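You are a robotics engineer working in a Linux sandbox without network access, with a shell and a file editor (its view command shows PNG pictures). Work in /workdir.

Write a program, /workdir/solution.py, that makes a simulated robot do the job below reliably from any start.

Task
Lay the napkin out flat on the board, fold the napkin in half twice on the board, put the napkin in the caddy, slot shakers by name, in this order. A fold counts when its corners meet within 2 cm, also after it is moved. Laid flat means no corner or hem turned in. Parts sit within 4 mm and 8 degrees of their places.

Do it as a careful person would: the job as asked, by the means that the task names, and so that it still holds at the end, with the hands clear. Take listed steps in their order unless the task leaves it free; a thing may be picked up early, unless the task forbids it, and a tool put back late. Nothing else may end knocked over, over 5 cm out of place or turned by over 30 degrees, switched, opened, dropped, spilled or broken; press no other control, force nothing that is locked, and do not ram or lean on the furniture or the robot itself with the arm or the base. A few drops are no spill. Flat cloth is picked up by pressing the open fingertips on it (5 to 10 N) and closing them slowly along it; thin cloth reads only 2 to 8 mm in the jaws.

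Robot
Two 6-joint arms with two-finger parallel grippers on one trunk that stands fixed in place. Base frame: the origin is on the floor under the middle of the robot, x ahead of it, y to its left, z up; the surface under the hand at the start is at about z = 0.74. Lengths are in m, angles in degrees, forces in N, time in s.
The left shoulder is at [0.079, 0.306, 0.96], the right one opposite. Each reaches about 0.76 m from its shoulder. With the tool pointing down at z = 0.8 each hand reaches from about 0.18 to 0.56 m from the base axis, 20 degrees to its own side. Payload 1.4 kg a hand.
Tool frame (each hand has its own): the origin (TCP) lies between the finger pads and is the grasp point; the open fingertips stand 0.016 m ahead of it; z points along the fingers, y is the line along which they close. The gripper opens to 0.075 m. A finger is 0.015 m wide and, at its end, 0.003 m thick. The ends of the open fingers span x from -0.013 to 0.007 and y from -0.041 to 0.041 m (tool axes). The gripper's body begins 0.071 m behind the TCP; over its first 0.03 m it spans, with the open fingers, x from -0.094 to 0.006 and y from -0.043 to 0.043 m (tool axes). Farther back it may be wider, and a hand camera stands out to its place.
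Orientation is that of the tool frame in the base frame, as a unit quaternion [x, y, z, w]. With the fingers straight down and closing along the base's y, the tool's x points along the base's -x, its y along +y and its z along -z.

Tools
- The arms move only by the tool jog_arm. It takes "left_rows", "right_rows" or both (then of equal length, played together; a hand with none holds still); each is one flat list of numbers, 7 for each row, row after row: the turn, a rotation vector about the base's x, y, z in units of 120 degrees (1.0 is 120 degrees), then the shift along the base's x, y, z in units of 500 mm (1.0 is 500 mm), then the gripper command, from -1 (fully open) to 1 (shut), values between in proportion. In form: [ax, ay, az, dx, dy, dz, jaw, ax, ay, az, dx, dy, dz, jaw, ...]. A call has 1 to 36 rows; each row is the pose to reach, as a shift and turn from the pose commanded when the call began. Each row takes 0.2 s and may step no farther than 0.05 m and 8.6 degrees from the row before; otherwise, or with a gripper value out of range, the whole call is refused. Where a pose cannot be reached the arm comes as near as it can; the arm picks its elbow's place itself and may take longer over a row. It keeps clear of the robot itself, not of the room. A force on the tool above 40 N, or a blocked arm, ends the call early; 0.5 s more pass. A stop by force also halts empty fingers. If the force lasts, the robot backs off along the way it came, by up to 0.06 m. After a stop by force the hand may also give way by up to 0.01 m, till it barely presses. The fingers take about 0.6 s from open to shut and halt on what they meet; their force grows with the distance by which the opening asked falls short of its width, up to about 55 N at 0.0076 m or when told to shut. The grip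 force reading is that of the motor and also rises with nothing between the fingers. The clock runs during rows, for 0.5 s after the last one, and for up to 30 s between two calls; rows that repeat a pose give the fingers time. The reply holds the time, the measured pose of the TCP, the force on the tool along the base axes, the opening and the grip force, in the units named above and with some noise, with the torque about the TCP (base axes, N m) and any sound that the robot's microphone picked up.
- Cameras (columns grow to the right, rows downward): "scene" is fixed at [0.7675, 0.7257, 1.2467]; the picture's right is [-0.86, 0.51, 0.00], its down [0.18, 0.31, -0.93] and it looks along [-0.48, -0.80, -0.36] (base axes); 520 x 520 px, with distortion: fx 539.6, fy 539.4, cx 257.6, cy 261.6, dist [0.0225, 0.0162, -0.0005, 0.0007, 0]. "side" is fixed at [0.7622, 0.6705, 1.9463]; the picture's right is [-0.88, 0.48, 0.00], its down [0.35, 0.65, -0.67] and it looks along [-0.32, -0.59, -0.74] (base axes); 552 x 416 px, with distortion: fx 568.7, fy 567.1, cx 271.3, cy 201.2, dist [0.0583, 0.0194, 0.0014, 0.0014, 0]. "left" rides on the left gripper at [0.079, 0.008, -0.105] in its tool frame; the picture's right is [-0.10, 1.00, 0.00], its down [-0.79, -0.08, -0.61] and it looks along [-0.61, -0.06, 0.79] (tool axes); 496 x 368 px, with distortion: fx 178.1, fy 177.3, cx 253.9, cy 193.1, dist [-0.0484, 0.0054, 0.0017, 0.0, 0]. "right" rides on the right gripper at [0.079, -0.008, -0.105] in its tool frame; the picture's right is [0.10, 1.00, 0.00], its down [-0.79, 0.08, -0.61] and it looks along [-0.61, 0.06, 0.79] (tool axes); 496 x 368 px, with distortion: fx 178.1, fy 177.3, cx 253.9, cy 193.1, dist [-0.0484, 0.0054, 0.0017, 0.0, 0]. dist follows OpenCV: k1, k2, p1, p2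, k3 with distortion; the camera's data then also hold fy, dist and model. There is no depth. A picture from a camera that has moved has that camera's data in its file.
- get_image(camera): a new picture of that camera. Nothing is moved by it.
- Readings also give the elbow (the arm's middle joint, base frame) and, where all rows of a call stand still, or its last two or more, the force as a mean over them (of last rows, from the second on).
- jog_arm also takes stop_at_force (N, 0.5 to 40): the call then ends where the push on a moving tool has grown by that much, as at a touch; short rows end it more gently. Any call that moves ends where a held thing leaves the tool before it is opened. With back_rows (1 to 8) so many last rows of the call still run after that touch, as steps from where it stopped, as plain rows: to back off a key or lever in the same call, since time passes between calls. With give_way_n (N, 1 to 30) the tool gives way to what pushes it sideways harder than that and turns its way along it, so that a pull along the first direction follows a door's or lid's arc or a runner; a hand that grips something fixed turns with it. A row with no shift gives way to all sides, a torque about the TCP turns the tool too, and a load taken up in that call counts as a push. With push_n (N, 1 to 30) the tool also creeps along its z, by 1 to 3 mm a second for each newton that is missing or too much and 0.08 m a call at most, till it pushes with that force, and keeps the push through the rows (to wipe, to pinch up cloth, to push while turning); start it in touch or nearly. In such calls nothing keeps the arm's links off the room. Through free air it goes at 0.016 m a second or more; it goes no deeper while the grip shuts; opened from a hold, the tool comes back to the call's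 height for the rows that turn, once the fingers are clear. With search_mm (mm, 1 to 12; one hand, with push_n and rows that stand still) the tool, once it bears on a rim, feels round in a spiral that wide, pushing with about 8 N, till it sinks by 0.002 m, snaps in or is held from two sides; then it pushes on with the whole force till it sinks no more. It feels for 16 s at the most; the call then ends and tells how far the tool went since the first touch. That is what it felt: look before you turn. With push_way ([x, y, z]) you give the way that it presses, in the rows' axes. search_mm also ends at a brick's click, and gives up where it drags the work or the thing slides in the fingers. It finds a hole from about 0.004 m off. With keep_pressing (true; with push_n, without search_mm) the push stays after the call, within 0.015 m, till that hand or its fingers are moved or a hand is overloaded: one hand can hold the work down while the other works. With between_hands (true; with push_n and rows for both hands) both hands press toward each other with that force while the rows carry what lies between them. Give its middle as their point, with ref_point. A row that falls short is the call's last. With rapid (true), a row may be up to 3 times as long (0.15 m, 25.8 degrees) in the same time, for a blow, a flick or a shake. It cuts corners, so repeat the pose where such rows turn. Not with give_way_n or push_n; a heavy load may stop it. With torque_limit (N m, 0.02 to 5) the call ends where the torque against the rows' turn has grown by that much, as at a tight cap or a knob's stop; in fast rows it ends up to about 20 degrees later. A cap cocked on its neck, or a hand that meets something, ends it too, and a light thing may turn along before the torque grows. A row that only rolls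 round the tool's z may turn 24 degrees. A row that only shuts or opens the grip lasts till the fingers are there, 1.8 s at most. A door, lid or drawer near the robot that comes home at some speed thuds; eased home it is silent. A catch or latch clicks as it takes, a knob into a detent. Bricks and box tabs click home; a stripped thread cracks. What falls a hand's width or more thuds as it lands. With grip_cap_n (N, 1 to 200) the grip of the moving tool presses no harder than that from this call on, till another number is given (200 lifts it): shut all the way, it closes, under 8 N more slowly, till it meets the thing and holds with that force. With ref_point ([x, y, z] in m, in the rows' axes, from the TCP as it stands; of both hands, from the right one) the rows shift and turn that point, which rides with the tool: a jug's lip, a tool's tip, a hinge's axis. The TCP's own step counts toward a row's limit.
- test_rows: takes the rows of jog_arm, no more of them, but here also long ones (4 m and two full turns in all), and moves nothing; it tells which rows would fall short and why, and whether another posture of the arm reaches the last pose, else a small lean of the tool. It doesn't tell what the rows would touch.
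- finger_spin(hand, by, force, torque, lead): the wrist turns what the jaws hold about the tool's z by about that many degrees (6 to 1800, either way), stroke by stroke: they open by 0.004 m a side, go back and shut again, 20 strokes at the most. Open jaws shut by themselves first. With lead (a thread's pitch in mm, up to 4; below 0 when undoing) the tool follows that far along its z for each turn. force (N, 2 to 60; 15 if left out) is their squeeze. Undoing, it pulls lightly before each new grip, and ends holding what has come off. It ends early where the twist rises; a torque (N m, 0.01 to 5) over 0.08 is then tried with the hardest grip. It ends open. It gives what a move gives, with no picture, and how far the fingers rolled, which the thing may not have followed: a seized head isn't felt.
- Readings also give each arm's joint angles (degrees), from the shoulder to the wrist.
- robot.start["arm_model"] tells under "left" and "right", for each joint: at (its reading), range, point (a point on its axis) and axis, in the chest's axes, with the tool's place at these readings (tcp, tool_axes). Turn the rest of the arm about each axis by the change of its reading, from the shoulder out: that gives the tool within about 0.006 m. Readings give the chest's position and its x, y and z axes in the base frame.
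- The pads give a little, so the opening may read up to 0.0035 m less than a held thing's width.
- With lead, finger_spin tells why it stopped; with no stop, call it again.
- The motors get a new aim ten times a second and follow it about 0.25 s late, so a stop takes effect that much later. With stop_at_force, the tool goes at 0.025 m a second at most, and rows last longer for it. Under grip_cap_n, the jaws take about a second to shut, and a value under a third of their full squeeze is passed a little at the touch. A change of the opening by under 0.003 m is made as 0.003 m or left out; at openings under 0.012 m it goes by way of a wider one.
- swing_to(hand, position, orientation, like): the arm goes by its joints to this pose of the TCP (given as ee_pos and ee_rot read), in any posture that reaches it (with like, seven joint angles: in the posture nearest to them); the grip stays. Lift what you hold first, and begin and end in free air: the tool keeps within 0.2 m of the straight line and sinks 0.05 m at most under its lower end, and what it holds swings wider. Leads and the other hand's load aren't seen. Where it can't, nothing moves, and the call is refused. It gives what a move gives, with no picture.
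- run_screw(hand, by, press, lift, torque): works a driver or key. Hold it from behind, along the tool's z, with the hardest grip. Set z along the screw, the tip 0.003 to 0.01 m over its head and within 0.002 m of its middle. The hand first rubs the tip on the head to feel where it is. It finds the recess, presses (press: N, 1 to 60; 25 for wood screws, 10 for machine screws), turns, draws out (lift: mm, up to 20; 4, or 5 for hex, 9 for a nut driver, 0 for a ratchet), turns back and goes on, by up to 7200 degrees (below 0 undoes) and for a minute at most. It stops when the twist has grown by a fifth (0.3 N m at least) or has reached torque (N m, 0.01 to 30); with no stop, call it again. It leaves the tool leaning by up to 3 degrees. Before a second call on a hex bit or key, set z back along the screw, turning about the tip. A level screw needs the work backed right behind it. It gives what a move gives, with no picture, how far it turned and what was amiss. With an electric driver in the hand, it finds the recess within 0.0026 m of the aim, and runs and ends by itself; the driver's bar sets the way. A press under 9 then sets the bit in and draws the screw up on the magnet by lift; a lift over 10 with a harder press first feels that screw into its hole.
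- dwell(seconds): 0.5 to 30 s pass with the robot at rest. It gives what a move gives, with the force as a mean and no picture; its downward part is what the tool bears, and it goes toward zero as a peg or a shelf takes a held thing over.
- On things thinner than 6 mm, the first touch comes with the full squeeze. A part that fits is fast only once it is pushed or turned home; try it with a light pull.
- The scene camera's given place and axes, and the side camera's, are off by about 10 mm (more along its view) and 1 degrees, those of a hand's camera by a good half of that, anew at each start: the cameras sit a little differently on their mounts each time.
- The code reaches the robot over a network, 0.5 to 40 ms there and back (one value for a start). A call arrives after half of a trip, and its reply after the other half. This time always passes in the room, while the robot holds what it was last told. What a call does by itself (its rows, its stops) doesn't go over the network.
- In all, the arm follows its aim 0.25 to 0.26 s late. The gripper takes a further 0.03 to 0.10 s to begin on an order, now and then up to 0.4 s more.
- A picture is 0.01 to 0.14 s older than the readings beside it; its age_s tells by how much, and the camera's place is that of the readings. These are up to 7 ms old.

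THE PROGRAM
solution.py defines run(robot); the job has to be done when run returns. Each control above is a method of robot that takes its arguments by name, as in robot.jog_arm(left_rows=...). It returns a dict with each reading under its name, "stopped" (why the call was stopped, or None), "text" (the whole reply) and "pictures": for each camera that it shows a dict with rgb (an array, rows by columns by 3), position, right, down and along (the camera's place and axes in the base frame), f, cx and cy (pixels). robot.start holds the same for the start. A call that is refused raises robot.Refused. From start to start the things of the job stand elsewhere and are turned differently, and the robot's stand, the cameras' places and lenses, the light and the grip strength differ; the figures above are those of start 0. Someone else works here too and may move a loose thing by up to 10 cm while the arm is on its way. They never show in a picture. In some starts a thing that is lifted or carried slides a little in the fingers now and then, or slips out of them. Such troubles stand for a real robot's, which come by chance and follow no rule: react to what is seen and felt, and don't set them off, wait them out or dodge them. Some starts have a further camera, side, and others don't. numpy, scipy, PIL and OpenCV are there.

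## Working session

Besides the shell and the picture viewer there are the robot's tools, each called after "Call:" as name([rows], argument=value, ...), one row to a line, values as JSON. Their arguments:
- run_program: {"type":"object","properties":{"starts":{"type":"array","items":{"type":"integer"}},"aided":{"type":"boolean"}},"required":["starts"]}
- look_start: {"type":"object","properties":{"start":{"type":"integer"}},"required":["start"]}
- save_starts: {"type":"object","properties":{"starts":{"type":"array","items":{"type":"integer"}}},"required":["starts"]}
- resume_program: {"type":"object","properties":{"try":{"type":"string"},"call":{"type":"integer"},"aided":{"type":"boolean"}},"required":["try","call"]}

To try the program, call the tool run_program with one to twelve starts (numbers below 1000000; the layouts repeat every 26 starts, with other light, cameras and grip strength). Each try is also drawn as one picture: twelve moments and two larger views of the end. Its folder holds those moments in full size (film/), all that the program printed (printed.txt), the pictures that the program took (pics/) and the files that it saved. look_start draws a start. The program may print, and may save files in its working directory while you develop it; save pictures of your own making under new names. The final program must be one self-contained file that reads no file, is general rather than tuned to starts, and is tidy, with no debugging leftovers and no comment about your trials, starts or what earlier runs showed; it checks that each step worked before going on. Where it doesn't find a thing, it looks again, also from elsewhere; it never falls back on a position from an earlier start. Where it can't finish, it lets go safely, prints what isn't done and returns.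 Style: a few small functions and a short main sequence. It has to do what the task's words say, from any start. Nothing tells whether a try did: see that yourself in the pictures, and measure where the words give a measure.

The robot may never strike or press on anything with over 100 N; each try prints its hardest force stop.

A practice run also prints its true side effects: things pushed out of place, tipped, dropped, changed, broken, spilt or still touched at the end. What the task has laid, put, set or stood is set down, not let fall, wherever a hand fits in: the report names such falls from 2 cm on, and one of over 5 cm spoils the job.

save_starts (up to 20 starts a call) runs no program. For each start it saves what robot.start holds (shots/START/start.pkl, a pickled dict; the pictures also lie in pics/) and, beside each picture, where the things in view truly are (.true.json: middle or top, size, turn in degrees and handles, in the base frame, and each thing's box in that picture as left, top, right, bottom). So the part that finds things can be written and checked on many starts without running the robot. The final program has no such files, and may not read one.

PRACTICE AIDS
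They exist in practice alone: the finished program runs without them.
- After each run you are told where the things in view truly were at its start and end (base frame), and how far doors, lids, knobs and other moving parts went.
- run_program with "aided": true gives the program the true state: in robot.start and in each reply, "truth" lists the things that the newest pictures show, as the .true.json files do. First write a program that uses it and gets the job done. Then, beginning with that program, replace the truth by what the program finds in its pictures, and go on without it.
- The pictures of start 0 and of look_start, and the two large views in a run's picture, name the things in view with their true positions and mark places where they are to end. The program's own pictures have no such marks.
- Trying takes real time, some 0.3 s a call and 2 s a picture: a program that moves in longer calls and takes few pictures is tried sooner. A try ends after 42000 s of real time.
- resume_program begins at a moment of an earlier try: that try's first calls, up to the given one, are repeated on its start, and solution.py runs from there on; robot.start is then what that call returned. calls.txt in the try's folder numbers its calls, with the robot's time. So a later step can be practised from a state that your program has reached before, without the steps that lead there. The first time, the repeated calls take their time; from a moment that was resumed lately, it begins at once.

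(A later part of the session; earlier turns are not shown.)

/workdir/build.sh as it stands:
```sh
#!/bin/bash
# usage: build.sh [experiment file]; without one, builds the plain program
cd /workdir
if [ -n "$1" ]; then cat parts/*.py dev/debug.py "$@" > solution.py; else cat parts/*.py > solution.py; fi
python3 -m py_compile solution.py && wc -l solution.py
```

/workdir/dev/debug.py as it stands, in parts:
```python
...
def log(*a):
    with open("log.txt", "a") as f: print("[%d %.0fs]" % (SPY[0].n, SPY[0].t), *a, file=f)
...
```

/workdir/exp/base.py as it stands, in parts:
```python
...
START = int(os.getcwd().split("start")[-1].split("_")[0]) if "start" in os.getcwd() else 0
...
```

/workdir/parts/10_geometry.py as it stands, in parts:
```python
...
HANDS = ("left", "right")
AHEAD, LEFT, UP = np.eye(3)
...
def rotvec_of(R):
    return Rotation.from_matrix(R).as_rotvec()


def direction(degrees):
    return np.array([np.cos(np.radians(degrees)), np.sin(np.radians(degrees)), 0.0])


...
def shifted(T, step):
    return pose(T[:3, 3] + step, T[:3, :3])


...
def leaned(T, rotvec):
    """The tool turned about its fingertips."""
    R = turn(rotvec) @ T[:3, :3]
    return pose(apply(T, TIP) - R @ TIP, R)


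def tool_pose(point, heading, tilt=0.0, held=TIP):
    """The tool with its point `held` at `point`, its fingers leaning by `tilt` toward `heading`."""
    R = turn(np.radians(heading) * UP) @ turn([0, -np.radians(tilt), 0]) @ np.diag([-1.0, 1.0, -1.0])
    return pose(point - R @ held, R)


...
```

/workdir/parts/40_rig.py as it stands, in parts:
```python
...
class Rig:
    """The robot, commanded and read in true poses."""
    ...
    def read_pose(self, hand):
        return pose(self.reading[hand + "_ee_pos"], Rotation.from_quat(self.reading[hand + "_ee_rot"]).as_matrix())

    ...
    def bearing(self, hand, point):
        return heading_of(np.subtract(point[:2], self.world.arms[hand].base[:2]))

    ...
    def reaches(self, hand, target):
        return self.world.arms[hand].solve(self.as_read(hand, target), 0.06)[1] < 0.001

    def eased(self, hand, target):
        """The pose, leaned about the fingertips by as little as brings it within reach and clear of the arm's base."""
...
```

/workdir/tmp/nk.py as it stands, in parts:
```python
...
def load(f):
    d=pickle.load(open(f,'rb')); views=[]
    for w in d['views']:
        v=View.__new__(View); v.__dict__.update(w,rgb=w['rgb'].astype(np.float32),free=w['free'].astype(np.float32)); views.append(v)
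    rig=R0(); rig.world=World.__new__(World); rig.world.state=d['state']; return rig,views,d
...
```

```bash
cd /workdir && cat parts/50_napkin_sight.py exp/wrap.py exp/base.py exp/p11.py exp/q1.py; cat dev/debug.py
```

```text
# ---------------------------------------------------------------- seeing the napkin

def disc(radius):
    return cv2.getStructuringElement(cv2.MORPH_ELLIPSE, (2 * radius + 1,) * 2)


def reshape_mask(mask, operation, radius):
    return cv2.morphologyEx(mask.astype(np.uint8), operation, disc(radius)) > 0


def cloth_on_board(rgb, on_board):
    """The share of cloth at each cell of a picture, by how much of the wood's yellow is missing."""
    red, yellow = tones(rgb)[1:]
    checks = reshape_mask(is_check(rgb) | on_board & (red > 0.2 + 1.5 * np.abs(yellow)), cv2.MORPH_OPEN, 2)
    near = reshape_mask(checks, cv2.MORPH_DILATE, 28)
    yellow = (rgb[..., 1] - rgb[..., 2]) / (rgb[..., 0] + 4)
    if not checks.any() or not (on_board & ~near).any():
        return np.zeros(checks.shape)
    wood, cloth = np.median(yellow[on_board & ~near]), np.median(yellow[checks])
    share = np.clip((wood - yellow) / (wood - cloth), 0, 1)
    return np.where(on_board, share * near, reshape_mask(checks, cv2.MORPH_CLOSE, 14))


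class Napkin:
    """The outline of the napkin, in steps of a millimetre, and its four corners, anticlockwise from the far left."""

    def __init__(self, mask, grid, z):
        contours = cv2.findContours(mask.astype(np.uint8), cv2.RETR_EXTERNAL, cv2.CHAIN_APPROX_NONE)[0]
        contour = max(contours, key=cv2.contourArea)
        self.area = cv2.contourArea(contour) * grid.step ** 2 / NAPKIN_SIDE ** 2
        points = ndimage.gaussian_filter1d(grid.place(contour[:, 0, ::-1]), 2, axis=0, mode="wrap")
        run = np.r_[0, np.cumsum(np.linalg.norm(np.diff(points, axis=0), axis=1))]
        marks = np.arange(0, run[-1], 0.001)
        self.outline = np.c_[np.interp(marks, run, points[:, 0]), np.interp(marks, run, points[:, 1]), np.full(len(marks), z)]
        self.middle = at_height(grid.place(np.argwhere(mask).mean(0)), z)
        self.yaw = wrap(-cv2.minAreaRect(contour)[2], 90)
        self.axis = heading_of(np.linalg.eigh(np.cov(np.argwhere(mask).T))[1][:, 1])
        self.marks = [np.argmax(self.outline @ direction(self.yaw + angle)) for angle in (45, 135, -135, -45)]
        self.corners = self.outline[self.marks]

    def farthest(self, way):
        return self.outline[np.argmax(self.outline @ way)]

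    def stretch(self, start, stop):
        return self.outline[np.arange(start, stop) % len(self.outline)]

    def inward(self, k):
        """The way from a corner into the cloth."""
        return unit(self.stretch(self.marks[k] - 50, self.marks[k] + 50).mean(0) - self.corners[k])

    def side_middle(self, k):
        middle = (self.corners[k] + self.corners[(k + 1) % 4]) / 2
        return self.outline[np.linalg.norm(self.outline - middle, axis=1).argmin()]

    def sides(self):
        """The lengths of the left, near, right and far side."""
        return np.linalg.norm(np.roll(self.corners, -1, 0) - self.corners, axis=1)

    def bluntness(self, k):
        """By how much a corner falls short of the point where its two hems would meet."""
        lines = [cv2.fitLine(self.stretch(self.marks[k] + a, self.marks[k] + b)[:, :2].astype(np.float32),
                             cv2.DIST_L2, 0, 0.01, 0.01).ravel() for a, b in ((-70, -25), (25, 70))]
        steps = np.linalg.lstsq(np.c_[lines[0][:2], -lines[1][:2]], lines[1][2:] - lines[0][2:], rcond=None)[0]
        return (self.corners[k, :2] - lines[0][2:] - steps[0] * lines[0][:2]) @ self.inward(k)[:2]

    def shortfalls(self):
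        return np.maximum(NAPKIN_SIDE - self.sides(), 0)

    def flaws(self):
        """How much cloth seems to be missing at each corner."""
        return self.shortfalls() + np.roll(self.shortfalls(), 1) + [2 * abs(self.bluntness(k)) for k in range(4)]

    def is_flat(self):
        return self.area > 0.93 and self.shortfalls().max() < 0.016 and max(map(self.bluntness, range(4))) < 0.01


def napkin_on_board(rig, views):
    board = board_top(rig)
    grid = Grid(board[:3, 3], BOARD_SIZE + 0.2, 0.001)
    on_board = (np.abs((grid.xy - board[:2, 3]) @ board[:2, :2]) < BOARD_SIZE[:2] / 2 - 0.005).all(-1)
    total, weights = np.zeros(grid.shape), np.full(grid.shape, 1e-9)
    for view in views:
        rgb, seen = grid.picture(view, BOARD_Z + 0.002)
        weight = seen / (((grid.xy - view.place[:2]) ** 2).sum(-1) + (view.place[2] - BOARD_Z) ** 2) ** 2
        total += weight * cloth_on_board(rgb * seen[..., None], on_board & seen)
        weights += weight
    mask = reshape_mask(total / weights > 0.55, cv2.MORPH_OPEN, 3)
    return Napkin(mask, grid, BOARD_Z) if mask.sum() > 8000 else None


def see_napkin(rig):
    """Looks at the near and the far half of the board, with the other hand too if that shows no napkin."""
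    rig.world.loosen()
    board = board_top(rig)
    hand = rig.nearer(board[:3, 3])
    for hand in (hand, other(hand)):
        rig.openings[hand] = 0.0
        napkin = napkin_on_board(rig, [rig.look_at(hand, apply(board, x * AHEAD), 0.96, 0) for x in (-0.085, 0.09)])
        if napkin:
            return napkin
    raise Unfinished("the napkin is not to be seen on the board")
AID = [True]
def note(rig, tag, views, napkin=None, point=None):
    C = None
    line = ""
    if SPY[0].truth:
        C = truth("napkin", "own_corners"); B = board_top(rig)[:3, 3]
        err = [int(1000 * np.linalg.norm((C - p)[:, :2], axis=1).min()) for p in napkin.corners] if napkin else None
        line = "z%s open %.2f err %s" % (((C - B)[:, 2] * 1000).round().astype(int), truth("napkin", "lies_open"), np.array(err))
    if napkin: log("@" + tag[:6], line, "A%.2f" % napkin.area, (napkin.sides() * 1000).astype(int), "b%s" % np.array([int(1000 * napkin.bluntness(k)) for k in range(4)]))
    pickle.dump(dict(views=[dict(v.__dict__, rgb=v.rgb.astype(np.float16), free=v.free.astype(np.uint8)) for v in views], state=rig.world.state, C=C, open=truth("napkin", "lies_open") if C is not None else 0), open("k%03d_%s.pkl" % (SPY[0].n, tag), "wb"))
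    z = BOARD_Z if point is None else point[2]
    g = Grid(board_top(rig)[:3, 3] if point is None else point, (0.44, 0.44) if point is None else (0.3, 0.3), 0.001); P = [g.picture(v, z + 0.002) for v in views]
    w = [s * (1e-6 + np.exp(-np.linalg.norm(g.xy - v.place[:2] - [0.05, 0], axis=-1) / 0.01 + 20)) for (c, s), v in zip(P, views)]
    im = np.clip(sum(c * k[..., None] for (c, s), k in zip(P, w)) / (sum(w)[..., None] + 1e-12), 0, 255).astype(np.uint8)[..., ::-1].copy()
    for c in [] if C is None else C: cv2.circle(im, tuple(int(k) for k in g.cell(c)[::-1]), 4, (0, 255, 0), 1)
    for c in napkin.corners if napkin else []: cv2.circle(im, tuple(int(k) for k in g.cell(c)[::-1]), 2, (255, 255, 0), -1)
    cv2.imwrite("s%03d_%s.png" % (SPY[0].n, tag), im[::-1, ::-1]); checkpoint(rig)
TAG = ["start"]
_nob = napkin_on_board
def napkin_on_board(rig, views):
    n = _nob(rig, views); RIG[:] = [rig]; note(rig, TAG[0], views, n); return n
_pick_up = pick_up
def pick_up(rig, pinches, *a, **k):
    ok = _pick_up(rig, pinches, *a, **k)
    log("pick", ok, [(h[0], "t%d" % round(np.degrees(np.arccos(-p.pose(rig, h)[2, 2]))), ((rig.tip(h) - p.middle - p.drift * p.bite)[:2] * 1000).round().astype(int).tolist(), rig.gap(h)) for h, p in pinches.items()])
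    return ok
def tagged(name):
    f = globals()[name]
    def g(*a, **k):
        TAG[0] = name[:11]; return f(*a, **k)
    globals()[name] = g
for name in ("draw_corners_out", "unroll_corner", "fold_by_corners", "push_away", "draw_into_caddy"): tagged(name)

PAR = dict(inset=0.012, bite=0.045, first='right', left=(-0.002, -0.003, 0.011), right=(-0.006, 0.0, 0.011), d1=0.027, d2=0.032, slope2=0.002, spring=0.9, h=0.012,
           path=[(-0.09, 0.335), (-0.065, 0.3), (0.005, 0.255), (0.13, 0.14), (0.09, 0.13), (0.04, 0.1)],
           carry=[(-0.06, 0.12, 0.049), (-0.01, 0.01, 0.034), (0.09, -0.09, 0.014)])
def snap2(tag, cam="scene"):
    im = SPY[0].get_image(camera=cam)["pictures"][cam]
    if cam != "scene":
        return cv2.imwrite("s%03d_%s.png" % (SPY[0].n, tag), cv2.resize(im["rgb"][10:330, 94:414], (440, 440))[..., ::-1])
    v = View(im); u = v.project(truth("napkin", "own_corners").mean(0) + 0.02 * UP).astype(int)
    a = np.pad(im["rgb"], ((120, 120), (120, 120), (0, 0)))[u[1]:u[1] + 240, u[0]:u[0] + 240]
    if a.size: cv2.imwrite("s%03d_%s.png" % (SPY[0].n, tag), cv2.resize(a, (440, 440))[..., ::-1])
def probe(tag):
    rig = RIG[0]; snap2("p" + tag); C = truth("napkin", "own_corners"); B = board_top(rig)[:3, 3]
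    log("#" + tag, ((C - B) * 1000).round().astype(int).tolist(), "tips", [((rig.tip(h) - B) * 1000).round().astype(int).tolist() for h in HANDS], [rig.gap(h) for h in HANDS]); return C
def result(rig, tag):
    C = truth_now(rig); D = ((C - board_top(rig)[:3, 3]) * 1000).round().astype(int)
    order = min(([0, 1, 2, 3], [0, 3, 1, 2], [0, 2, 1, 3]), key=lambda o: np.linalg.norm(D[o[0]] - D[o[1]]) + np.linalg.norm(D[o[2]] - D[o[3]]))
    log("=" + tag, D.tolist(), "pairs", [(D[order[k]] - D[order[k + 1]]).tolist() for k in (0, 2)], "spread", spread(C), "open", truth("napkin", "lies_open"), "top", int(1000 * (truth("napkin", "top_z") - BOARD_Z)))

def shaker_truth(rig):
    SPY[0].get_image(camera="scene"); return {t["name"].split()[0]: t for t in SPY[0].truth if t["name"].endswith("shaker")}
def in_caddy(p):
    c = [t for t in SPY[0].truth + SPY[0].start.get("truth", []) if t["name"] == "caddy"][0]; o = np.array(c["top"]) + [0.036, 0, -0.006] if "top" in c else np.array(c["centre"]) - [0, 0, 0.015]
    return np.array(p) - o
def held_truth():
    S = [t for t in SPY[0].truth if t["name"].endswith("shaker")]
    t = max(S, key=lambda t: t["centre"][2]) if HELD[0] is None else ([t for t in S if t["name"].startswith(HELD[0])] or [None])[0]
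    return t and (t["name"][:3], (in_caddy(t["centre"]) * 1000).round().astype(int).tolist(), t["tilt"])
HELD = [None]
def aligned(rig, hand, miss):
    if SPY[0].truth: log("  miss", (miss * 1000).round(1), "true", held_truth(), "gap", rig.gap(hand))
def pressed(rig, hand, h):
    snap2("pressed", hand)
    if SPY[0].truth: log("  pressed %.1f" % (h * 1000), "true", held_truth(), "F", rig.reading[hand + "_contact_force"])
def taken(rig, hand, tilt, name):
    HELD[0] = name; log("taken", hand, tilt, name, hand and rig.gap(hand), hand and hand in rig.loads and (rig.loads[hand][8:].mean(0) * 1000).round(1)); checkpoint(rig)
_look = Rig.look
def look(self, hand, rough=False):
    v = _look(self, hand, rough)
    if TAG[0] == "shakers":
        pickle.dump(dict(view=dict(v.__dict__, rgb=v.rgb.astype(np.float16), free=v.free.astype(np.uint8)), state=self.world.state, hand=hand, truth=SPY[0].truth, load=self.loads.get(hand)), open("v%03d.pkl" % SPY[0].n, "wb"))
    return v
Rig.look = look
_cbp = cap_by_parallax
def cap_by_parallax(views, near):
    r = _cbp(views, near); log("  cap", None if r is None else ((r - near) * 1000).round(1), None if r is None else round(r[2], 3)); return r
def stage(rig, name, f, *a):
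    try: return f(rig, *a)
    except Unfinished as e: log("UNFINISHED", name, e)
def saved_napkin(rig, run, call):
    import glob
    views = []
    for d in pickle.load(open(glob.glob("/workdir/runs/%s_start%d/k%03d_*.pkl" % (run, START, call))[0], "rb"))["views"]:
        v = View.__new__(View); v.__dict__.update(d, rgb=d["rgb"].astype(np.float32), free=d["free"].astype(np.float32)); views.append(v)
    return _nob(rig, views)
def at_call(robot, run, call):
    rig = restore(robot, "/workdir/runs/%s_start%d/cp%03d.pkl" % (run, START, call), START)[0]; log("clock", time.strftime("%H:%M:%S")); return rig
X, Y = np.eye(3)[:2]
START = int(os.getcwd().split("start")[-1].split("_")[0]) if "start" in os.getcwd() else 0
def state(rig, tag, cams=()):
    for c in cams or ("scene",):
        im = SPY[0].get_image(camera=c)["pictures"][c]["rgb"]
        if cams: cv2.imwrite("s%03d_%s_%s.png" % (SPY[0].n, tag, c), im[..., ::-1])
    C = truth("napkin", "own_corners"); B = truth("board", "top")
    d = lambda i, j: int(round(1000 * np.linalg.norm(C[i] - C[j])))
    log("@" + tag, ((C - B) * 1000).round().astype(int).tolist(), "sides", [d(0, 1), d(1, 2), d(2, 3), d(3, 0)], "diag", [d(0, 2), d(1, 3)],
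        "open", truth("napkin", "lies_open"), "top", int(1000 * (truth("napkin", "top_z") - BOARD_Z)))
    return C
def resumed(robot, run, k):
    import glob
    return restore(robot, sorted(glob.glob("/workdir/runs/%s_start%d/cp*.pkl" % (run, START)))[k], START)[0]
def variant():
    L = open("/workdir/tmp/queue.txt").read().split("\n"); open("/workdir/tmp/queue.txt", "w").write("\n".join(L[1:]))
    log("variant", L[0]); return eval("dict(" + L[0] + ")")
def spread(C):
    return int(1000 * max(np.linalg.norm(a - b) for a in C for b in C))

def truth_now(rig):
    SPY[0].get_image(camera="scene"); return truth("napkin", "own_corners")
def pairs(rig, tag):
    """corners relative to the board, in the order far-left, near-left, near-right, far-right of the flat napkin"""
    C = truth_now(rig)[[1, 2, 3, 0]]; D = ((C - board_top(rig)[:3, 3]) * 1000).round().astype(int)
    log("#" + tag, D.tolist(), "L", (D[0] - D[1]).tolist(), "R", (D[3] - D[2]).tolist(), "spread", spread(C)); return C
def close_on(rig, hand, bite, to, force=10, step=0.003):
    rig.grip({hand: bite}, rows=7, **pressing(force))
    ops = np.r_[np.linspace(bite, to, int((bite - to) / step) + 1)[1:], to, to, to]
    if rig.jog({hand: [(np.zeros(6), o) for o in ops]}, **pressing(force)): rig.grip({hand: to}, rows=3)
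def ridge(rig, hand, pinch, V):
    board = board_top(rig); T = pinch.pose(rig, hand); rig.openings[hand] = V.get("pre", pinch.bite)
    rig.travel({hand: shifted(T, 0.05 * UP)}); rig.look(hand)
    above = {hand: shifted(board_top(rig) @ np.linalg.inv(board) @ T, 0.013 * UP)}
    rig.go(above, 0.1); rig.settle(above)
    if V.get("pre"):
        close_on(rig, hand, V["pre"], 0.022, 7); rig.go(above, 0.05); rig.grip({hand: pinch.bite}, rows=3); rig.settle(above); snap2("pre", hand)
    for k in range(3):
        close_on(rig, hand, pinch.bite, 0.0); log("closed", rig.gap(hand)); snap2("shut", hand); probe("shut")
        if rig.gap(hand) < 0.0048: break
        rig.grip({hand: pinch.bite}, rows=14, **pressing(7)); rig.go(above, 0.05); rig.settle(above); probe("reopened"); snap2("reopened", hand)
    rig.rise([hand], BOARD_Z + 0.024, 0.05)
    return holds_cloth(rig, [hand])
GENTLE = [(0, 0.175), (0.13, 0.115), (0.235, 0.014), (0.26, 0.012)]
STEEP = [(0.03, 0.19), (0.21, 0.014), (0.26, 0.012)]
LANDINGS = dict(a=(STEEP, 0.12, -1, 0), b=(GENTLE, 0.12, -1, 0), c=(GENTLE, 0.24, -1, 0), d=(GENTLE, 0.12, 1, 0), e=(GENTLE, 0.12, 1, 35), f=(STEEP, 0.05, -1, 0))
def fold_middle(rig, n, V):
    C = n.corners; bite = 0.075
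    near, far = (C[1] + C[2]) / 2, (C[0] + C[3]) / 2; along = unit(C[1] - C[2] + C[0] - C[3]); f = V.get("f", 0.42)
    centre = near + f * (far - near); hand = "left"
    pinch = Pinch(centre - bite / 2 * along, centre + bite / 2 * along, 0); log("centre", ((centre - board_top(rig)[:3, 3]) * 1000).round(), hand)
    if not ridge(rig, hand, pinch, V): return let_go(rig, {hand: pinch})
    B = board_top(rig)[:3, 3]; rig.go({hand: shifted(rig.tool(hand), 0.06 * UP)}, 0.1)
    for name in V["order"]:
        steps, speed, sign, lean = LANDINGS[name]; way = sign * LEFT
        P = lambda s, z: leaned(tool_pose(at_height([centre[0], B[1]], BOARD_Z + z) + (s - 0.13) * way, 0), -sign * np.radians(lean) * AHEAD)
        rig.go({hand: [tool_pose(at_height(rig.tip(hand), BOARD_Z + 0.19), 0), P(steps[0][0], 0.19), P(*steps[0])]}, 0.15); rig.grip({hand: 0.0}, rows=3); probe("top" + name)
        rig.go({hand: [P(s, z) for s, z in steps[1:]]}, speed); probe("down" + name)
    snap2("down2", hand)
    rig.jog({hand: [(np.r_[way * o / 2, 0, 0, 0], o) for o in (0.013, 0.03, 0.045, 0.06, 0.075, 0.075)]}); probe("opened")
    rig.rise([hand], CLEAR_Z, 0.08)
ORDERS = ["abcde", "bcdef", "cdefa", "defab", "efabc", "fabcd"]
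def experiment(robot):
    k = (START // 26 - 1) % 12; V = dict(order=ORDERS[k % 6], f=(0.38, 0.45)[k // 6]); CAP[0] = 170
    if k % 2: V["pre"] = 0.042
    if k % 3 == 1: V["p"] = dict(first="left")
    if k % 3 == 2: V["p"] = dict(inset=0.026, bite=0.056)
    PAR.update(V.get("p", {})); log("V", V)
    rig = Rig(robot); survey(rig); RIG[:] = [rig]
    n = lay_flat(rig); log("FLAT"); CAP[0] = 330
    while not fold_by_corners(rig, push_away(rig, n)): n = lay_flat(rig)
    TAG[0] = "strip"; n = see_napkin(rig); result(rig, "strip")
    TAG[0] = "fold2"; fold_middle(rig, n, V); TAG[0] = "square"; n = see_napkin(rig); result(rig, "square")
def experiment(robot):
    rig = Rig(robot); h = "right"; A = rig.read_pose(h); base = rig.world.arms[h].base
    def test(P):
        rows = [float(v) for T in P for v in np.r_[np.degrees(rotvec_of(T[:3, :3] @ A[:3, :3].T)) / 120, (T - A)[:3, 3] / 0.5, 0]]
        return robot.r.test_rows(right_rows=rows)
    r = test([A]); log({k: v for k, v in r.items() if k != "truth"})
    r = test([tool_pose(at_height(base + 0.3 * AHEAD, 0.77), 0), tool_pose(at_height(base + 0.1 * AHEAD, 0.77), 0)]); log({k: v for k, v in r.items() if k != "truth"})
    for z in (0.77, 0.93, 1.08):
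        for b in (0, -15):
          for head, tilt in ((0, 0), (0, -15), (0, -30), (0, 15), (45, 0), (-45, 0), (90, 0), (90, 20)):
            if b and head not in (0, 90): continue
            lo, hi, why = 0.08, 0.30, ""
            for _ in range(5):
                m = (lo + hi) / 2
                t = test([tool_pose(at_height(base + k * direction(b), z), head, tilt) for k in (0.28, m)])["text"]
                if "short" in t or "meet" in t: lo, why = m, t
                else: hi = m
            log(z, b, head, tilt, "min r %.3f" % hi, "own model", rig.reaches(h, tool_pose(at_height(base + lo * direction(b), z), head, tilt)), why[why.find("row"):][:70].replace("\n", " "))


# ---- development only
import pickle, os, time, sys, traceback
np.set_printoptions(suppress=True, linewidth=200, precision=3)
class Spy:
    def __init__(s, robot):
        s.r, s.start, s.Refused, s.n = robot, robot.start, robot.Refused, 0
        s.truth = robot.start.get("truth"); s.calls = []; s.t = 0; s.boards = [t for t in s.truth or [] if t["name"] == "board"]
    def __getattr__(s, name):
        def call(**kw):
            if s.t > CAP[0]: raise TimeoutError("cap")
            r = getattr(s.r, name)(**kw); s.n += 1; s.t = r.get("t", s.t)
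            if r.get("truth"): s.truth = r["truth"]
            s.boards = s.boards or [t for t in s.truth or [] if t["name"] == "board"]
            if r.get("stopped"): log("STOPPED", r["stopped"])
            for k in r:
                if "out of reach" in k or "short" in k: log(k, r[k])
            s.calls.append((name, kw, {k: v for k, v in r.items() if k != "pictures"}))
            return r
        return call
SPY = [None]; CAP = [1500]
def log(*a):
    with open("log.txt", "a") as f: print("[%d %.0fs]" % (SPY[0].n, SPY[0].t), *a, file=f)
def truth(name, key="centre"):
    v = np.array([t[key] for t in SPY[0].truth if t["name"] == name and key in t][0])
    if RIG and key in ("centre", "top", "own_corners", "corners"):
        b = [t for t in SPY[0].boards if "yaw" in t][0]
        v = apply(RIG[0].world.frame("board") @ np.linalg.inv(pose([*b.get("top", b.get("centre"))[:2], TABLE_Z], turn(np.radians(b["yaw"] + 90) * UP))), v)
    return v
RIG = []; LIGHT = [None]
def snap(tag, cams=("scene",)):
    for c in cams:
        if c in ("side",) and c not in SIDE: continue
        im = SPY[0].get_image(camera=c)["pictures"][c]["rgb"]
        cv2.imwrite("s%03d_%s_%s.png" % (SPY[0].n, tag, c), im[..., ::-1])
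    t = [t for t in SPY[0].truth or [] if t["name"] == "napkin"]
    if t: log("snap", tag, t[0]["own_corners"], {k: v for k, v in t[0].items() if k not in ("own_corners", "corners", "name")})
SIDE = ["side"]
def keep(tag, obj):
    pickle.dump(obj.__dict__ if isinstance(obj, View) else obj, open("k%03d_%s.pkl" % (SPY[0].n, tag), "wb"))
def checkpoint(rig, **extra):
    pickle.dump(({k: v for k, v in rig.__dict__.items() if k not in ("robot", "world")}, rig.world.state, rig.world.covariance, dict(extra, start=LIGHT[0], boards=SPY[0].boards)), open("cp%03d.pkl" % SPY[0].n, "wb"))
    log("checkpoint")
def restore(robot, path, start):
    class R0: pass
    d, state, covariance, extra = pickle.load(open(path, "rb"))
    r0 = R0(); r0.start = extra.get("start") or pickle.load(open("/workdir/shots/%d/start.pkl" % start, "rb")); LIGHT[0] = dict(r0.start, pictures={})
    rig = Rig(r0); rig.world.state, rig.world.covariance = state, covariance
    if extra.get("boards"): SPY[0].boards = extra["boards"]
    rig.__dict__.update(d); rig.robot = robot
    RIG[:] = [rig]
    if 'left_ee_pos' in robot.start: rig.reading = robot.start
    return rig, extra
def run(robot):
    SPY[0] = Spy(robot); LIGHT[0] = dict(robot.start, pictures={})
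    try: experiment(SPY[0])
    except Exception: log(traceback.format_exc())
    finally: pickle.dump(SPY[0].calls, open("calls.pkl", "wb"))
```

```bash
cd /workdir && cat exp/p7.py; cat tmp/tab2.py; cat tmp/rep.py
```

```text
def fold_middle(rig, strip, V):
    C = strip.corners; bite = V.get("bite", 0.06)
    near, far = (C[1] + C[2]) / 2, (C[0] + C[3]) / 2; along = unit(C[1] - C[2]); inward = np.cross(along, UP)
    centre = near + V.get("f", 0.5) * ((far - near) @ inward) * inward
    hand = min(HANDS, key=lambda hand: max(rig.distance(hand, centre + y * along) for y in (0.06, -0.14)))
    pinch = Pinch(centre - bite / 2 * along, centre + bite / 2 * along, 0)
    if pick_up(rig, {hand: pinch}):
        snap2("held", hand); probe("held"); L = NAPKIN_SIDE / 2 - bite / 2
        P = lambda y, z: tool_pose(centre + y * along + z * UP, pinch.heading)
        if V.get("low"):
            rig.go({hand: [P(0, 0.06), P(0, L - 0.01)]}, 0.1); probe("top"); steps = [(-0.04, L - 0.01), (-0.1, L - 0.04), (-0.15, 0.04), (-0.165, 0.02)]
        else:
            rig.go({hand: [P(0, 0.08), P(0.01, L + 0.03), P(0.07, L + 0.035)]}, 0.1); probe("top"); steps = [(0.045, L - 0.005), (-0.025, L - 0.05), (-0.1, 0.025), (-0.13, 0.018)]
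        rig.go({hand: [P(y, z) for y, z in steps]}, V.get("speed", 0.1)); probe("down"); snap2("down", hand)
    rig.grip({hand: 0.03}, rows=3); rig.rise([hand], CLEAR_Z, 0.1)
def fold_flip(rig, strip, V):
    C = strip.corners; along = unit(C[1] - C[2]); inward = np.cross(along, UP); hand = "right"; h = V.get("h", 0.012)
    if "yaw" in V:
        m = C[2] + V["inset"] * unit(along + inward); a = unit(inward - along); pinch = Pinch(m - 0.0225 * a, m + 0.0225 * a, 45); a = m
        offset = V["inset"] * unit(inward - along)
    else:
        start = strip.outline[np.linalg.norm(strip.outline - (C[2] + V["f"] * (C[3] - C[2])), axis=1).argmin()]
        pinch = hem_pinch(start, np.cross(unit(C[3] - C[2]), UP), V["d"], 0, 0.003); a = at_height(pinch.first, BOARD_Z)
        offset = (np.linalg.norm(start - C[2]) - 0.006) * inward - (V["d"] + 0.012) * along
    if pick_up(rig, {hand: pinch}):
        snap2("held", hand); probe("held"); end = C[1]
        def P(t):
            b = end + offset; mid, L = (a + b) / 2, (b - a) / 2
            return tool_pose(mid - L * np.cos(t) + (h + V.get("k", 0.95) * np.linalg.norm(L) * np.sin(t)) * UP, pinch.heading + V.get("yaw", 0) * np.clip(t / np.pi * 2 - 0.5, 0, 1))
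        rig.go({hand: [P(t) for t in np.radians([20, 45, 70, 90])]}, 0.1); probe("top")
        rig.go({hand: [P(t) for t in np.radians([105, 120, 140, 165, 180])]}, 0.1); rig.settle({hand: rig.eased(hand, P(np.pi))}, 0.002)
        probe("down"); snap2("down", hand)
    rig.grip({hand: 0.05}, rows=4); rig.rise([hand], CLEAR_Z, 0.1)
LR = ("ridge", 0.045, 0.012)
VARIANTS = [dict(bite=0.06), dict(bite=0.045, l=LR), dict(bite=0.075), dict(f=0.35, l=LR), dict(f=0.65), dict(low=1, l=LR), dict(bite=0.075, f=0.4, speed=0.2), dict(f=0.2, l=LR),
            dict(flip=1, yaw=90, inset=0.012), dict(flip=1, yaw=-90, inset=0.012, l=LR), dict(flip=1, yaw=0, inset=0.015), dict(flip=1, d=0.036, f=0.35, k=1.0, h=0.02, l=LR)]
def experiment(robot):
    V = VARIANTS[(START // 26 - 1) % len(VARIANTS)]; log("V", V); CAP[0] = 200
    rig = Rig(robot); survey(rig); RIG[:] = [rig]
    n = lay_flat(rig); log("FLAT"); CAP[0] = 300
    n = push_away(rig, n); fold1(rig, n, V); TAG[0] = "strip"; n = see_napkin(rig); result(rig, "strip")
    TAG[0] = "fold2"; (fold_flip if V.get("flip") else fold_middle)(rig, n, V); TAG[0] = "square"; n = see_napkin(rig); result(rig, "square")
import sys,glob,re,numpy as np,ast
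run=sys.argv[1]; rx=sys.argv[2]
for d in sorted(glob.glob('/workdir/runs/%s_*'%run),key=lambda d:int(d.split('start')[-1])):
    L=open(d+'/log.txt').read().split('\n'); s=d.split('start')[-1]
    V=[l.split(' V ')[1] for l in L if ' V ' in l]
    print(s,re.sub(r"[' ]","",V[0]) if V else '','gaps',' '.join('/'.join(re.findall(r'\], (0\.\d+)\)',l)) for l in L if '] pick' in l),'closed',[float(l.split()[-1]) for l in L if '] closed' in l]); out=[]
    for l in L:
        m=re.search(r'[=#](%s) (\[\[.*?\]\])'%rx,l)
        if m:
            t=m.group(1); C=np.array(ast.literal_eval(m.group(2))); f=lambda v:'(%s)'%','.join(map(str,v))
            if np.linalg.norm(C[0]-C[1])>170 and np.linalg.norm(C[3]-C[2])>170: out.append('%s R%s L%s'%(t,f(C[3]-C[0]),f(C[2]-C[1])))
            else: o=C[1]*[1,1,0]; out.append('%s 2%s 0%s 3%s z%d S%d'%(t,f(C[2]-o),f(C[0]-o),f(C[3]-o),C[1][2],max(np.linalg.norm(a-b) for a in C for b in C)))
    print('    '+' | '.join(out))
import sys,glob,cv2,numpy as np,re
# usage: rep.py run 'logregex' 'pat,pat' width rows_per_start(last n pictures) [starts]
run,rx,pats,w=sys.argv[1],sys.argv[2],sys.argv[3],int(sys.argv[4]); per=int(sys.argv[5]) if len(sys.argv)>5 else 1
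ds=sorted((d for r in run.split(',') for d in glob.glob('/workdir/runs/%s_*'%r)),key=lambda d:(d.split('/')[-1][:3],int(d.split('start')[-1])))
if len(sys.argv)>6: ds=[d for d in ds if d.split('start')[-1] in sys.argv[6].split(',')]
rows=[]
for d in ds:
    s=d.split('start')[-1]
    if rx:
        for l in open(d+'/log.txt'):
            if re.search(rx,l): print(s,re.sub(r', ',',',l.rstrip().split('] ',1)[-1])[:210])
    ims=[]
    for p in pats.split(',') if pats else []:
        fs=sorted(glob.glob(d+'/s[0-9]*_'+p+'.png')); im=cv2.imread(fs[-1]) if fs else np.zeros((w,w,3),np.uint8)
        im=cv2.resize(im,(w,w),interpolation=cv2.INTER_AREA); cv2.putText(im,s+' '+p,(3,12),0,0.42,(0,255,255),1); ims.append(im)
    if ims: rows.append(np.hstack(ims))
if rows:
    while len(rows)%per: rows.append(rows[0]*0)
    cv2.imwrite('/workdir/tmp/m.png',np.vstack([np.hstack(rows[i:i+per]) for i in range(0,len(rows),per)]))
```

```bash
cd /workdir && python3 tmp/rep.py 102 '=strip' '' 100 | cut -c1-150; cat > exp/q2.py <<'EOF'
def experiment(robot):
    rig = Rig(robot); A0 = {h: rig.read_pose(h) for h in HANDS}
    k = (START // 26) % 6; eh = (0, 45, 90, -45, -90, 135)[k]
    def test(paths):
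        rows = {h + "_rows": [float(v) for T in P for v in np.r_[np.degrees(rotvec_of(T[:3, :3] @ A0[h][:3, :3].T)) / 120, (T - A0[h])[:3, 3] / 0.5, 0.9]] for h, P in paths.items()}
        return robot.r.test_rows(**rows)["text"]
    first = True
    for xn in (0.29, 0.37):
        for z in (0.775, 0.92):
            for ah in (45, 0, -45):
                line = []
                for y in (-0.16, -0.08, 0, 0.08, 0.16, 0.24):
                    a, e = np.array([xn, y, z]), np.array([xn + 0.12, y, z]); res = "X"
                    E = rig.eased("right", tool_pose(e, eh))
                    if not rig.reaches("right", E): line.append("e"); continue
                    for lean in (0, 15, 30, 45):
                        way = direction(0.5 * rig.bearing("left", a))
                        A = rig.eased("left", leaned(tool_pose(a, ah), np.cross(way, UP) * np.radians(lean)))
                        if not rig.reaches("left", A): res = "a"; continue
                        t = test({"left": [shifted(A, [0, 0.12, 0.12]), shifted(A, [0, 0.03, 0.0]), A], "right": [shifted(E, [0, -0.2, 0.12]), shifted(E, [0, -0.1, 0.0]), E]})
                        if first: log(t); first = False
                        if "row 3" not in t and "rows" not in t.split("short")[0][-60:] or ("meet" not in t and "short" not in t): res = str(lean); break
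                        res = "O" if "other arm" in t else "P" if "meet" in t else "S"
                        if lean == 45 and y == 0 and ah == 0 and xn < 0.3: log(t)
                    line.append(res)
                log("E", eh, "xn", xn, "z", z, "A", ah, " ".join("%3s" % r for r in line))
EOF
./build.sh exp/base.py exp/q2.py; grep -h "meet" runs/*/log.txt | head -5
```

```text
1276 =strip [[-84,-176,1],[-130,132,1],[-133,122,1],[-101,-173,20]] pairs [[17,-3,-19],[3,10,0]] spread 311 open 0.48 top 20
1302 =strip [[-126,-155,1],[-120,161,1],[-122,152,1],[-120,-150,2]] pairs [[-6,-5,-1],[2,9,0]] spread 316 open 0.5 top 15
1328 =strip [[-124,-165,1],[-117,152,1],[-123,137,1],[-113,-163,8]] pairs [[-11,-2,-7],[6,15,0]] spread 317 open 0.5 top 26
1354 =strip [[-129,-146,1],[-117,167,1],[-116,156,12],[-122,-142,2]] pairs [[-7,-4,-1],[-1,11,-11]] spread 313 open 0.5 top 25
1380 =strip [[-106,-195,1],[-129,120,1],[-135,105,1],[-111,-192,9]] pairs [[5,-3,-8],[6,15,0]] spread 315 open 0.5 top 15
1406 =strip [[-164,-182,1],[-106,131,1],[4,130,1],[-153,-135,2]] pairs [[-11,-47,-1],[-110,1,0]] spread 354 open 0.53 top 30
1432 =strip [[-134,-161,1],[-143,150,1],[-141,146,2],[-111,-63,20]] pairs [[-23,-98,-19],[-2,4,-1]] spread 311 open 0.49 top 30
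1458 =strip [[-142,-154,1],[-127,164,1],[-132,157,1],[-138,-146,2]] pairs [[-4,-8,-1],[5,7,0]] spread 318 open 0.51 top 15
1510 =strip [[-140,-148,1],[-116,165,1],[-123,152,1],[-130,-149,2]] pairs [[-10,1,-1],[7,13,0]] spread 314 open 0.5 top 14
1562 =strip [[-82,-179,1],[-108,133,1],[-105,119,2],[-91,-178,8]] pairs [[9,-1,-7],[-3,14,-1]] spread 313 open 0.47 top 26
1430 solution.py
[27 101s] left hand out of reach, approached as far as the arm can row 4 (row 4: the arm would meet the other arm; short by 0.004 m and 0.0 degrees)
[29 102s] left hand out of reach, approached as far as the arm can row 1 (row 1: the arm would meet the other arm; short by 0.011 m and 2.0 degrees)
[29 102s] right hand out of reach, approached as far as the arm can row 1 (row 1: the arm would meet the other arm; short by 0.011 m and 0.0 degrees)
[21 29s] left hand out of reach, approached as far as the arm can row 12 (row 12: the arm would meet the other arm; short by 0.006 m and 0.0 degrees)
[22 30s] right hand out of reach, approached as far as the arm can row 1 (row 1: the arm would meet the other arm; short by 0.012 m and 0.0 degrees)
```

```bash
cd /workdir && ls -d runs/03[0-4]* ; head -c 1500 runs/033_*/log.txt | head -20; python3 - <<'EOF'
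import pickle,glob
for f in glob.glob('/workdir/runs/033_*/calls.pkl')[:2]:
    C=pickle.load(open(f,'rb')); print(len(C))
    seen=set()
    for n,k,r in C:
        if n=='test_rows':
            t=r['text']; key=t[:40]
            if key not in seen and len(seen)<6: seen.add(key); print(r)
EOF
```

```text
runs/030_start25
runs/031_start25
runs/032_start25
runs/033_start24
runs/033_start25
runs/034_start25
==> runs/033_start24/log.txt <==
[1 2s] [None, None, None, None, None, None, 27, None, None, None, None, 1, 23, None, None, None, 13, 19, None, None, None, None, None, 21, None, 2, 1, 14, None, None, None, None, None, None, None, None, None, None, None, 21, None, 25, None, None, 20, 19, None, 17, 16, 1, 20, None, None, 29, None, None, None, None, 1, 14, None, None, None, None, None, None, None, 29, None, 25, None, None, 1, None, 24, 17, None, None, 17, None, None, None, None, 27, 1, 1, 3, 10, None, None, None, 27, None, None, None, None, None, None, None, None, None, None, 1, None, None, None, None, None, None, None]
[1 2s] every row is in reach
[1 2s] every row is in reach

==> runs/033_start25/log.txt <==
[1 2s] [None, 25, None, 1, None, 1, None, None, None, None, 18, None, 28, None, 17, None, None, 27, None, None, 1, None, None, None, None, None, None, 27, None, 29, None, 20, None, 25, None, None, 1, None, None, None, None, None, None, 8, 26, None, 21, None, 27, None, None, None, 21, None, None, None, 1, None, None, None, None, None, None, 23, None, None, None, None, None, 27, None, None, None, 1, None, 1, 20, 24, None, None, None, None, None, None, None, None, 1, 1, None, 25, None, None, 2, None, 1, None, 1, 1, 1, None, None, None, None, 26, None, 1, 1, None, 28, 16]
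[1 2s] every row is in reach
[1 2s] right hand would fall short: row 25 (row 25: the arm would meet the other arm; short by 0.005 m and 0.0 degrees; another posture of the arm reaches the last pose)
1
1
```

```bash
cd /workdir && cat > exp/q2.py <<'EOF'
import re
def experiment(robot):
    rig = Rig(robot); A0 = {h: rig.read_pose(h) for h in HANDS}
    k = (START // 26) % 6; eh = (0, 45, 90, -45, -90, 135)[k]
    def test(paths):
        rows = {h + "_rows": [float(v) for T in P for v in np.r_[np.degrees(rotvec_of(T[:3, :3] @ A0[h][:3, :3].T)) / 120, (T - A0[h])[:3, 3] / 0.5, 0.9]] for h, P in paths.items()}
        return robot.r.test_rows(**rows)["text"]
    for xn in (0.29, 0.37):
        for z in (0.775, 0.92):
            for ah in (45, 0, -45):
                line = []
                for y in (-0.16, -0.08, 0, 0.08, 0.16, 0.24):
                    a, e = np.array([xn, y, z]), np.array([xn + 0.12, y, z]); res = "X"
                    E = rig.eased("right", tool_pose(e, eh))
                    if not rig.reaches("right", E): line.append("e"); continue
                    E1 = rig.eased("right", shifted(E, [0, -0.16, 0]))
                    for lean in (0, 15, 30, 45):
                        way = direction(0.5 * rig.bearing("left", a))
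                        A = rig.eased("left", leaned(tool_pose(a, ah), np.cross(way, UP) * np.radians(lean)))
                        if not rig.reaches("left", A): res = "a"; continue
                        try: t = test({"left": [rig.eased("left", shifted(A, [0, 0.1, 0.0])), A], "right": [E1, E]})
                        except Exception as x: t = "refused " + str(x)
                        if "every row" in t: res = str(lean); break
                        res = ("O" if "other arm" in t else "P" if "meet" in t else "S") + "".join(sorted(set(re.findall(r"row (\d)", t))))
                        open("texts.txt", "a").write("%s %s\n" % ((xn, z, ah, y, lean), t))
                    line.append(res)
                log("E", eh, "xn", xn, "z", z, "A%4d" % ah, " ".join("%3s" % r for r in line))
EOF
./build.sh exp/base.py exp/q2.py
```

```text
1431 solution.py
```

Call:
run_program(starts=[2,28,54,80,106,132], aided=true)

```text
start 2: the program ran to its end; ended at 10 s after 139 calls; force stops 0; side effects: none; picture: runs/104_start2/film.png
truly, at the start (base frame, m): napkin middle [0.481, 0.127, 0.775], its own corners [[0.637, 0.095, 0.763], [0.554, 0.27, 0.763], [0.365, 0.101, 0.765], [0.424, -0.023, 0.763]], 45% lying open; board top [0.515, 0.082, 0.762], turned -90.0 degrees; caddy top [0.453, -0.27, 0.746], turned -90.0 degrees; cheese shaker middle [0.625, 0.342, 0.788], turned 95.0 degrees; chili shaker middle [0.319, 0.401, 0.778], turned -155.0 degrees; basil shaker middle [0.598, 0.429, 0.788], turned 10.0 degrees; garlic shaker middle [0.419, 0.372, 0.788], turned -5.0 degrees; fennel shaker middle [0.486, 0.45, 0.788], turned 114.0 degrees; board middle [0.515, 0.082, 0.751], turned -90.0 degrees; caddy middle [0.489, -0.27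, 0.755], turned -90.0 degrees; shaker stand middle [0.518, 0.405, 0.753], turned -88.0 degrees
truly, at the end (base frame, m): napkin middle [0.481, 0.127, 0.775], its own corners [[0.637, 0.095, 0.763], [0.554, 0.27, 0.763], [0.365, 0.101, 0.765], [0.424, -0.023, 0.763]], 45% lying open; board top [0.515, 0.082, 0.762], turned -90.0 degrees; caddy top [0.453, -0.27, 0.746], turned -90.0 degrees; cheese shaker middle [0.625, 0.342, 0.788], turned 95.0 degrees; chili shaker middle [0.319, 0.401, 0.778], turned -155.0 degrees; basil shaker middle [0.598, 0.429, 0.788], turned 10.0 degrees; garlic shaker middle [0.419, 0.372, 0.788], turned -5.0 degrees; fennel shaker middle [0.486, 0.45, 0.788], turned 114.0 degrees; board middle [0.515, 0.082, 0.751], turned -90.0 degrees; caddy middle [0.489, -0.27, 0.755], turned -90.0 degrees; shaker stand middle [0.518, 0.405, 0.753], turned -88.0 degrees

start 28: the program ran to its end; ended at 7 s after 180 calls; force stops 0; side effects: none; picture: runs/104_start28/film.png
truly, at the start (base frame, m): napkin middle [0.481, 0.127, 0.775], its own corners [[0.637, 0.094, 0.763], [0.554, 0.27, 0.763], [0.365, 0.101, 0.765], [0.424, -0.023, 0.763]], 45% lying open; board top [0.515, 0.082, 0.762], turned -90.0 degrees; caddy top [0.453, -0.27, 0.746], turned -90.0 degrees; cheese shaker middle [0.625, 0.341, 0.788], turned 95.0 degrees; chili shaker middle [0.319, 0.401, 0.778], turned -155.0 degrees; basil shaker middle [0.598, 0.429, 0.788], turned 10.0 degrees; garlic shaker middle [0.419, 0.372, 0.788], turned -5.0 degrees; fennel shaker middle [0.486, 0.45, 0.788], turned 114.0 degrees; board middle [0.515, 0.082, 0.751], turned -90.0 degrees; shaker stand middle [0.518, 0.405, 0.753], turned -88.0 degrees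; caddy middle [0.489, -0.27, 0.755], turned -90.0 degrees
truly, at the end (base frame, m): napkin middle [0.481, 0.127, 0.775], its own corners [[0.637, 0.094, 0.763], [0.554, 0.27, 0.763], [0.365, 0.101, 0.765], [0.424, -0.023, 0.763]], 45% lying open; board top [0.515, 0.082, 0.762], turned -90.0 degrees; caddy top [0.453, -0.27, 0.746], turned -90.0 degrees; cheese shaker middle [0.625, 0.341, 0.788], turned 95.0 degrees; chili shaker middle [0.319, 0.401, 0.778], turned -155.0 degrees; basil shaker middle [0.598, 0.429, 0.788], turned 10.0 degrees; garlic shaker middle [0.419, 0.372, 0.788], turned -5.0 degrees; fennel shaker middle [0.486, 0.45, 0.788], turned 114.0 degrees; board middle [0.515, 0.082, 0.751], turned -90.0 degrees; shaker stand middle [0.518, 0.405, 0.753], turned -88.0 degrees; caddy middle [0.489, -0.27, 0.755], turned -90.0 degrees

start 54: the program ran to its end; ended at 15 s after 231 calls; force stops 0; side effects: none; picture: runs/104_start54/film.png
truly, at the start (base frame, m): napkin middle [0.481, 0.127, 0.775], its own corners [[0.637, 0.095, 0.763], [0.554, 0.27, 0.763], [0.365, 0.101, 0.765], [0.424, -0.023, 0.763]], 45% lying open; board top [0.515, 0.082, 0.762], turned -90.0 degrees; caddy top [0.453, -0.27, 0.746], turned -90.0 degrees; cheese shaker middle [0.625, 0.342, 0.788], turned 95.0 degrees; chili shaker middle [0.319, 0.401, 0.778], turned -155.0 degrees; basil shaker middle [0.598, 0.429, 0.788], turned 10.0 degrees; garlic shaker middle [0.419, 0.372, 0.788], turned -5.0 degrees; fennel shaker middle [0.486, 0.45, 0.788], turned 114.0 degrees; board middle [0.515, 0.082, 0.751], turned -90.0 degrees; shaker stand middle [0.518, 0.405, 0.753], turned -88.0 degrees; caddy middle [0.489, -0.27, 0.755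], turned -90.0 degrees
truly, at the end (base frame, m): napkin middle [0.481, 0.127, 0.775], its own corners [[0.637, 0.095, 0.763], [0.554, 0.27, 0.763], [0.365, 0.101, 0.765], [0.424, -0.023, 0.763]], 45% lying open; board top [0.515, 0.082, 0.762], turned -90.0 degrees; caddy top [0.453, -0.27, 0.746], turned -90.0 degrees; cheese shaker middle [0.625, 0.342, 0.788], turned 95.0 degrees; chili shaker middle [0.319, 0.401, 0.778], turned -155.0 degrees; basil shaker middle [0.598, 0.429, 0.788], turned 10.0 degrees; garlic shaker middle [0.419, 0.372, 0.788], turned -5.0 degrees; fennel shaker middle [0.486, 0.45, 0.788], turned 114.0 degrees; board middle [0.515, 0.082, 0.751], turned -90.0 degrees; shaker stand middle [0.518, 0.405, 0.753], turned -88.0 degrees; caddy middle [0.489, -0.27, 0.755], turned -90.0 degrees

start 80: the program ran to its end; ended at 7 s after 135 calls; force stops 0; side effects: none; picture: runs/104_start80/film.png
truly, at the start (base frame, m): napkin middle [0.481, 0.127, 0.775], its own corners [[0.637, 0.095, 0.763], [0.554, 0.27, 0.763], [0.365, 0.101, 0.765], [0.424, -0.023, 0.763]], 45% lying open; board top [0.515, 0.082, 0.762], turned -90.0 degrees; caddy top [0.453, -0.27, 0.746], turned -90.0 degrees; cheese shaker middle [0.625, 0.342, 0.788], turned 95.0 degrees; chili shaker middle [0.319, 0.401, 0.778], turned -155.0 degrees; basil shaker middle [0.598, 0.429, 0.788], turned 10.0 degrees; garlic shaker middle [0.419, 0.372, 0.788], turned -5.0 degrees; fennel shaker middle [0.486, 0.45, 0.788], turned 114.0 degrees; board middle [0.515, 0.082, 0.751], turned -90.0 degrees; caddy middle [0.489, -0.27, 0.755], turned -90.0 degrees; shaker stand middle [0.518, 0.405, 0.753], turned -88.0 degrees
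truly, at the end (base frame, m): napkin middle [0.481, 0.127, 0.775], its own corners [[0.637, 0.095, 0.763], [0.554, 0.27, 0.763], [0.365, 0.101, 0.765], [0.424, -0.023, 0.763]], 45% lying open; board top [0.515, 0.082, 0.762], turned -90.0 degrees; caddy top [0.453, -0.27, 0.746], turned -90.0 degrees; cheese shaker middle [0.625, 0.342, 0.788], turned 95.0 degrees; chili shaker middle [0.319, 0.401, 0.778], turned -155.0 degrees; basil shaker middle [0.598, 0.429, 0.788], turned 10.0 degrees; garlic shaker middle [0.419, 0.372, 0.788], turned -5.0 degrees; fennel shaker middle [0.486, 0.45, 0.788], turned 114.0 degrees; board middle [0.515, 0.082, 0.751], turned -90.0 degrees; caddy middle [0.489, -0.27, 0.755], turned -90.0 degrees; shaker stand middle [0.518, 0.405, 0.753], turned -88.0 degrees

start 106: the program ran to its end; ended at 7 s after 28 calls; force stops 0; side effects: none; picture: runs/104_start106/film.png
truly, at the start (base frame, m): napkin middle [0.481, 0.127, 0.775], its own corners [[0.637, 0.094, 0.763], [0.554, 0.27, 0.763], [0.365, 0.101, 0.765], [0.424, -0.023, 0.763]], 45% lying open; board top [0.515, 0.082, 0.762], turned -90.0 degrees; caddy top [0.453, -0.27, 0.746], turned -90.0 degrees; cheese shaker middle [0.625, 0.341, 0.788], turned 95.0 degrees; chili shaker middle [0.319, 0.401, 0.778], turned -155.0 degrees; basil shaker middle [0.598, 0.429, 0.788], turned 10.0 degrees; garlic shaker middle [0.419, 0.372, 0.788], turned -5.0 degrees; fennel shaker middle [0.486, 0.45, 0.788], turned 114.0 degrees; board middle [0.515, 0.082, 0.751], turned -90.0 degrees; caddy middle [0.489, -0.27, 0.755], turned -90.0 degrees; shaker stand middle [0.518, 0.405, 0.753], turned -88.0 degrees
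truly, at the end (base frame, m): napkin middle [0.481, 0.127, 0.775], its own corners [[0.637, 0.094, 0.763], [0.554, 0.27, 0.763], [0.365, 0.101, 0.765], [0.424, -0.023, 0.763]], 45% lying open; board top [0.515, 0.082, 0.762], turned -90.0 degrees; caddy top [0.453, -0.27, 0.746], turned -90.0 degrees; cheese shaker middle [0.625, 0.341, 0.788], turned 95.0 degrees; chili shaker middle [0.319, 0.401, 0.778], turned -155.0 degrees; basil shaker middle [0.598, 0.429, 0.788], turned 10.0 degrees; garlic shaker middle [0.419, 0.372, 0.788], turned -5.0 degrees; fennel shaker middle [0.486, 0.45, 0.788], turned 114.0 degrees; board middle [0.515, 0.082, 0.751], turned -90.0 degrees; caddy middle [0.489, -0.27, 0.755], turned -90.0 degrees; shaker stand middle [0.518, 0.405, 0.753], turned -88.0 degrees

start 132: the program ran to its end; ended at 14 s after 251 calls; force stops 0; side effects: none; picture: runs/104_start132/film.png
truly, at the start (base frame, m): napkin middle [0.481, 0.127, 0.775], its own corners [[0.637, 0.094, 0.763], [0.554, 0.27, 0.763], [0.365, 0.101, 0.765], [0.424, -0.023, 0.763]], 45% lying open; board top [0.515, 0.082, 0.762], turned -90.0 degrees; caddy top [0.453, -0.27, 0.746], turned -90.0 degrees; cheese shaker middle [0.625, 0.341, 0.788], turned 95.0 degrees; chili shaker middle [0.319, 0.401, 0.778], turned -155.0 degrees; basil shaker middle [0.598, 0.429, 0.788], turned 10.0 degrees; garlic shaker middle [0.419, 0.372, 0.788], turned -5.0 degrees; fennel shaker middle [0.486, 0.45, 0.788], turned 114.0 degrees; board middle [0.515, 0.082, 0.751], turned -90.0 degrees; caddy middle [0.489, -0.27, 0.755], turned -90.0 degrees; shaker stand middle [0.518, 0.405, 0.753], turned -88.0 degrees
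truly, at the end (base frame, m): napkin middle [0.481, 0.127, 0.775], its own corners [[0.637, 0.094, 0.763], [0.554, 0.27, 0.763], [0.365, 0.101, 0.765], [0.424, -0.023, 0.763]], 45% lying open; board top [0.515, 0.082, 0.762], turned -90.0 degrees; caddy top [0.453, -0.27, 0.746], turned -90.0 degrees; cheese shaker middle [0.625, 0.341, 0.788], turned 95.0 degrees; chili shaker middle [0.319, 0.401, 0.778], turned -155.0 degrees; basil shaker middle [0.598, 0.429, 0.788], turned 10.0 degrees; garlic shaker middle [0.419, 0.372, 0.788], turned -5.0 degrees; fennel shaker middle [0.486, 0.45, 0.788], turned 114.0 degrees; board middle [0.515, 0.082, 0.751], turned -90.0 degrees; caddy middle [0.489, -0.27, 0.755], turned -90.0 degrees; shaker stand middle [0.518, 0.405, 0.753], turned -88.0 degrees
```

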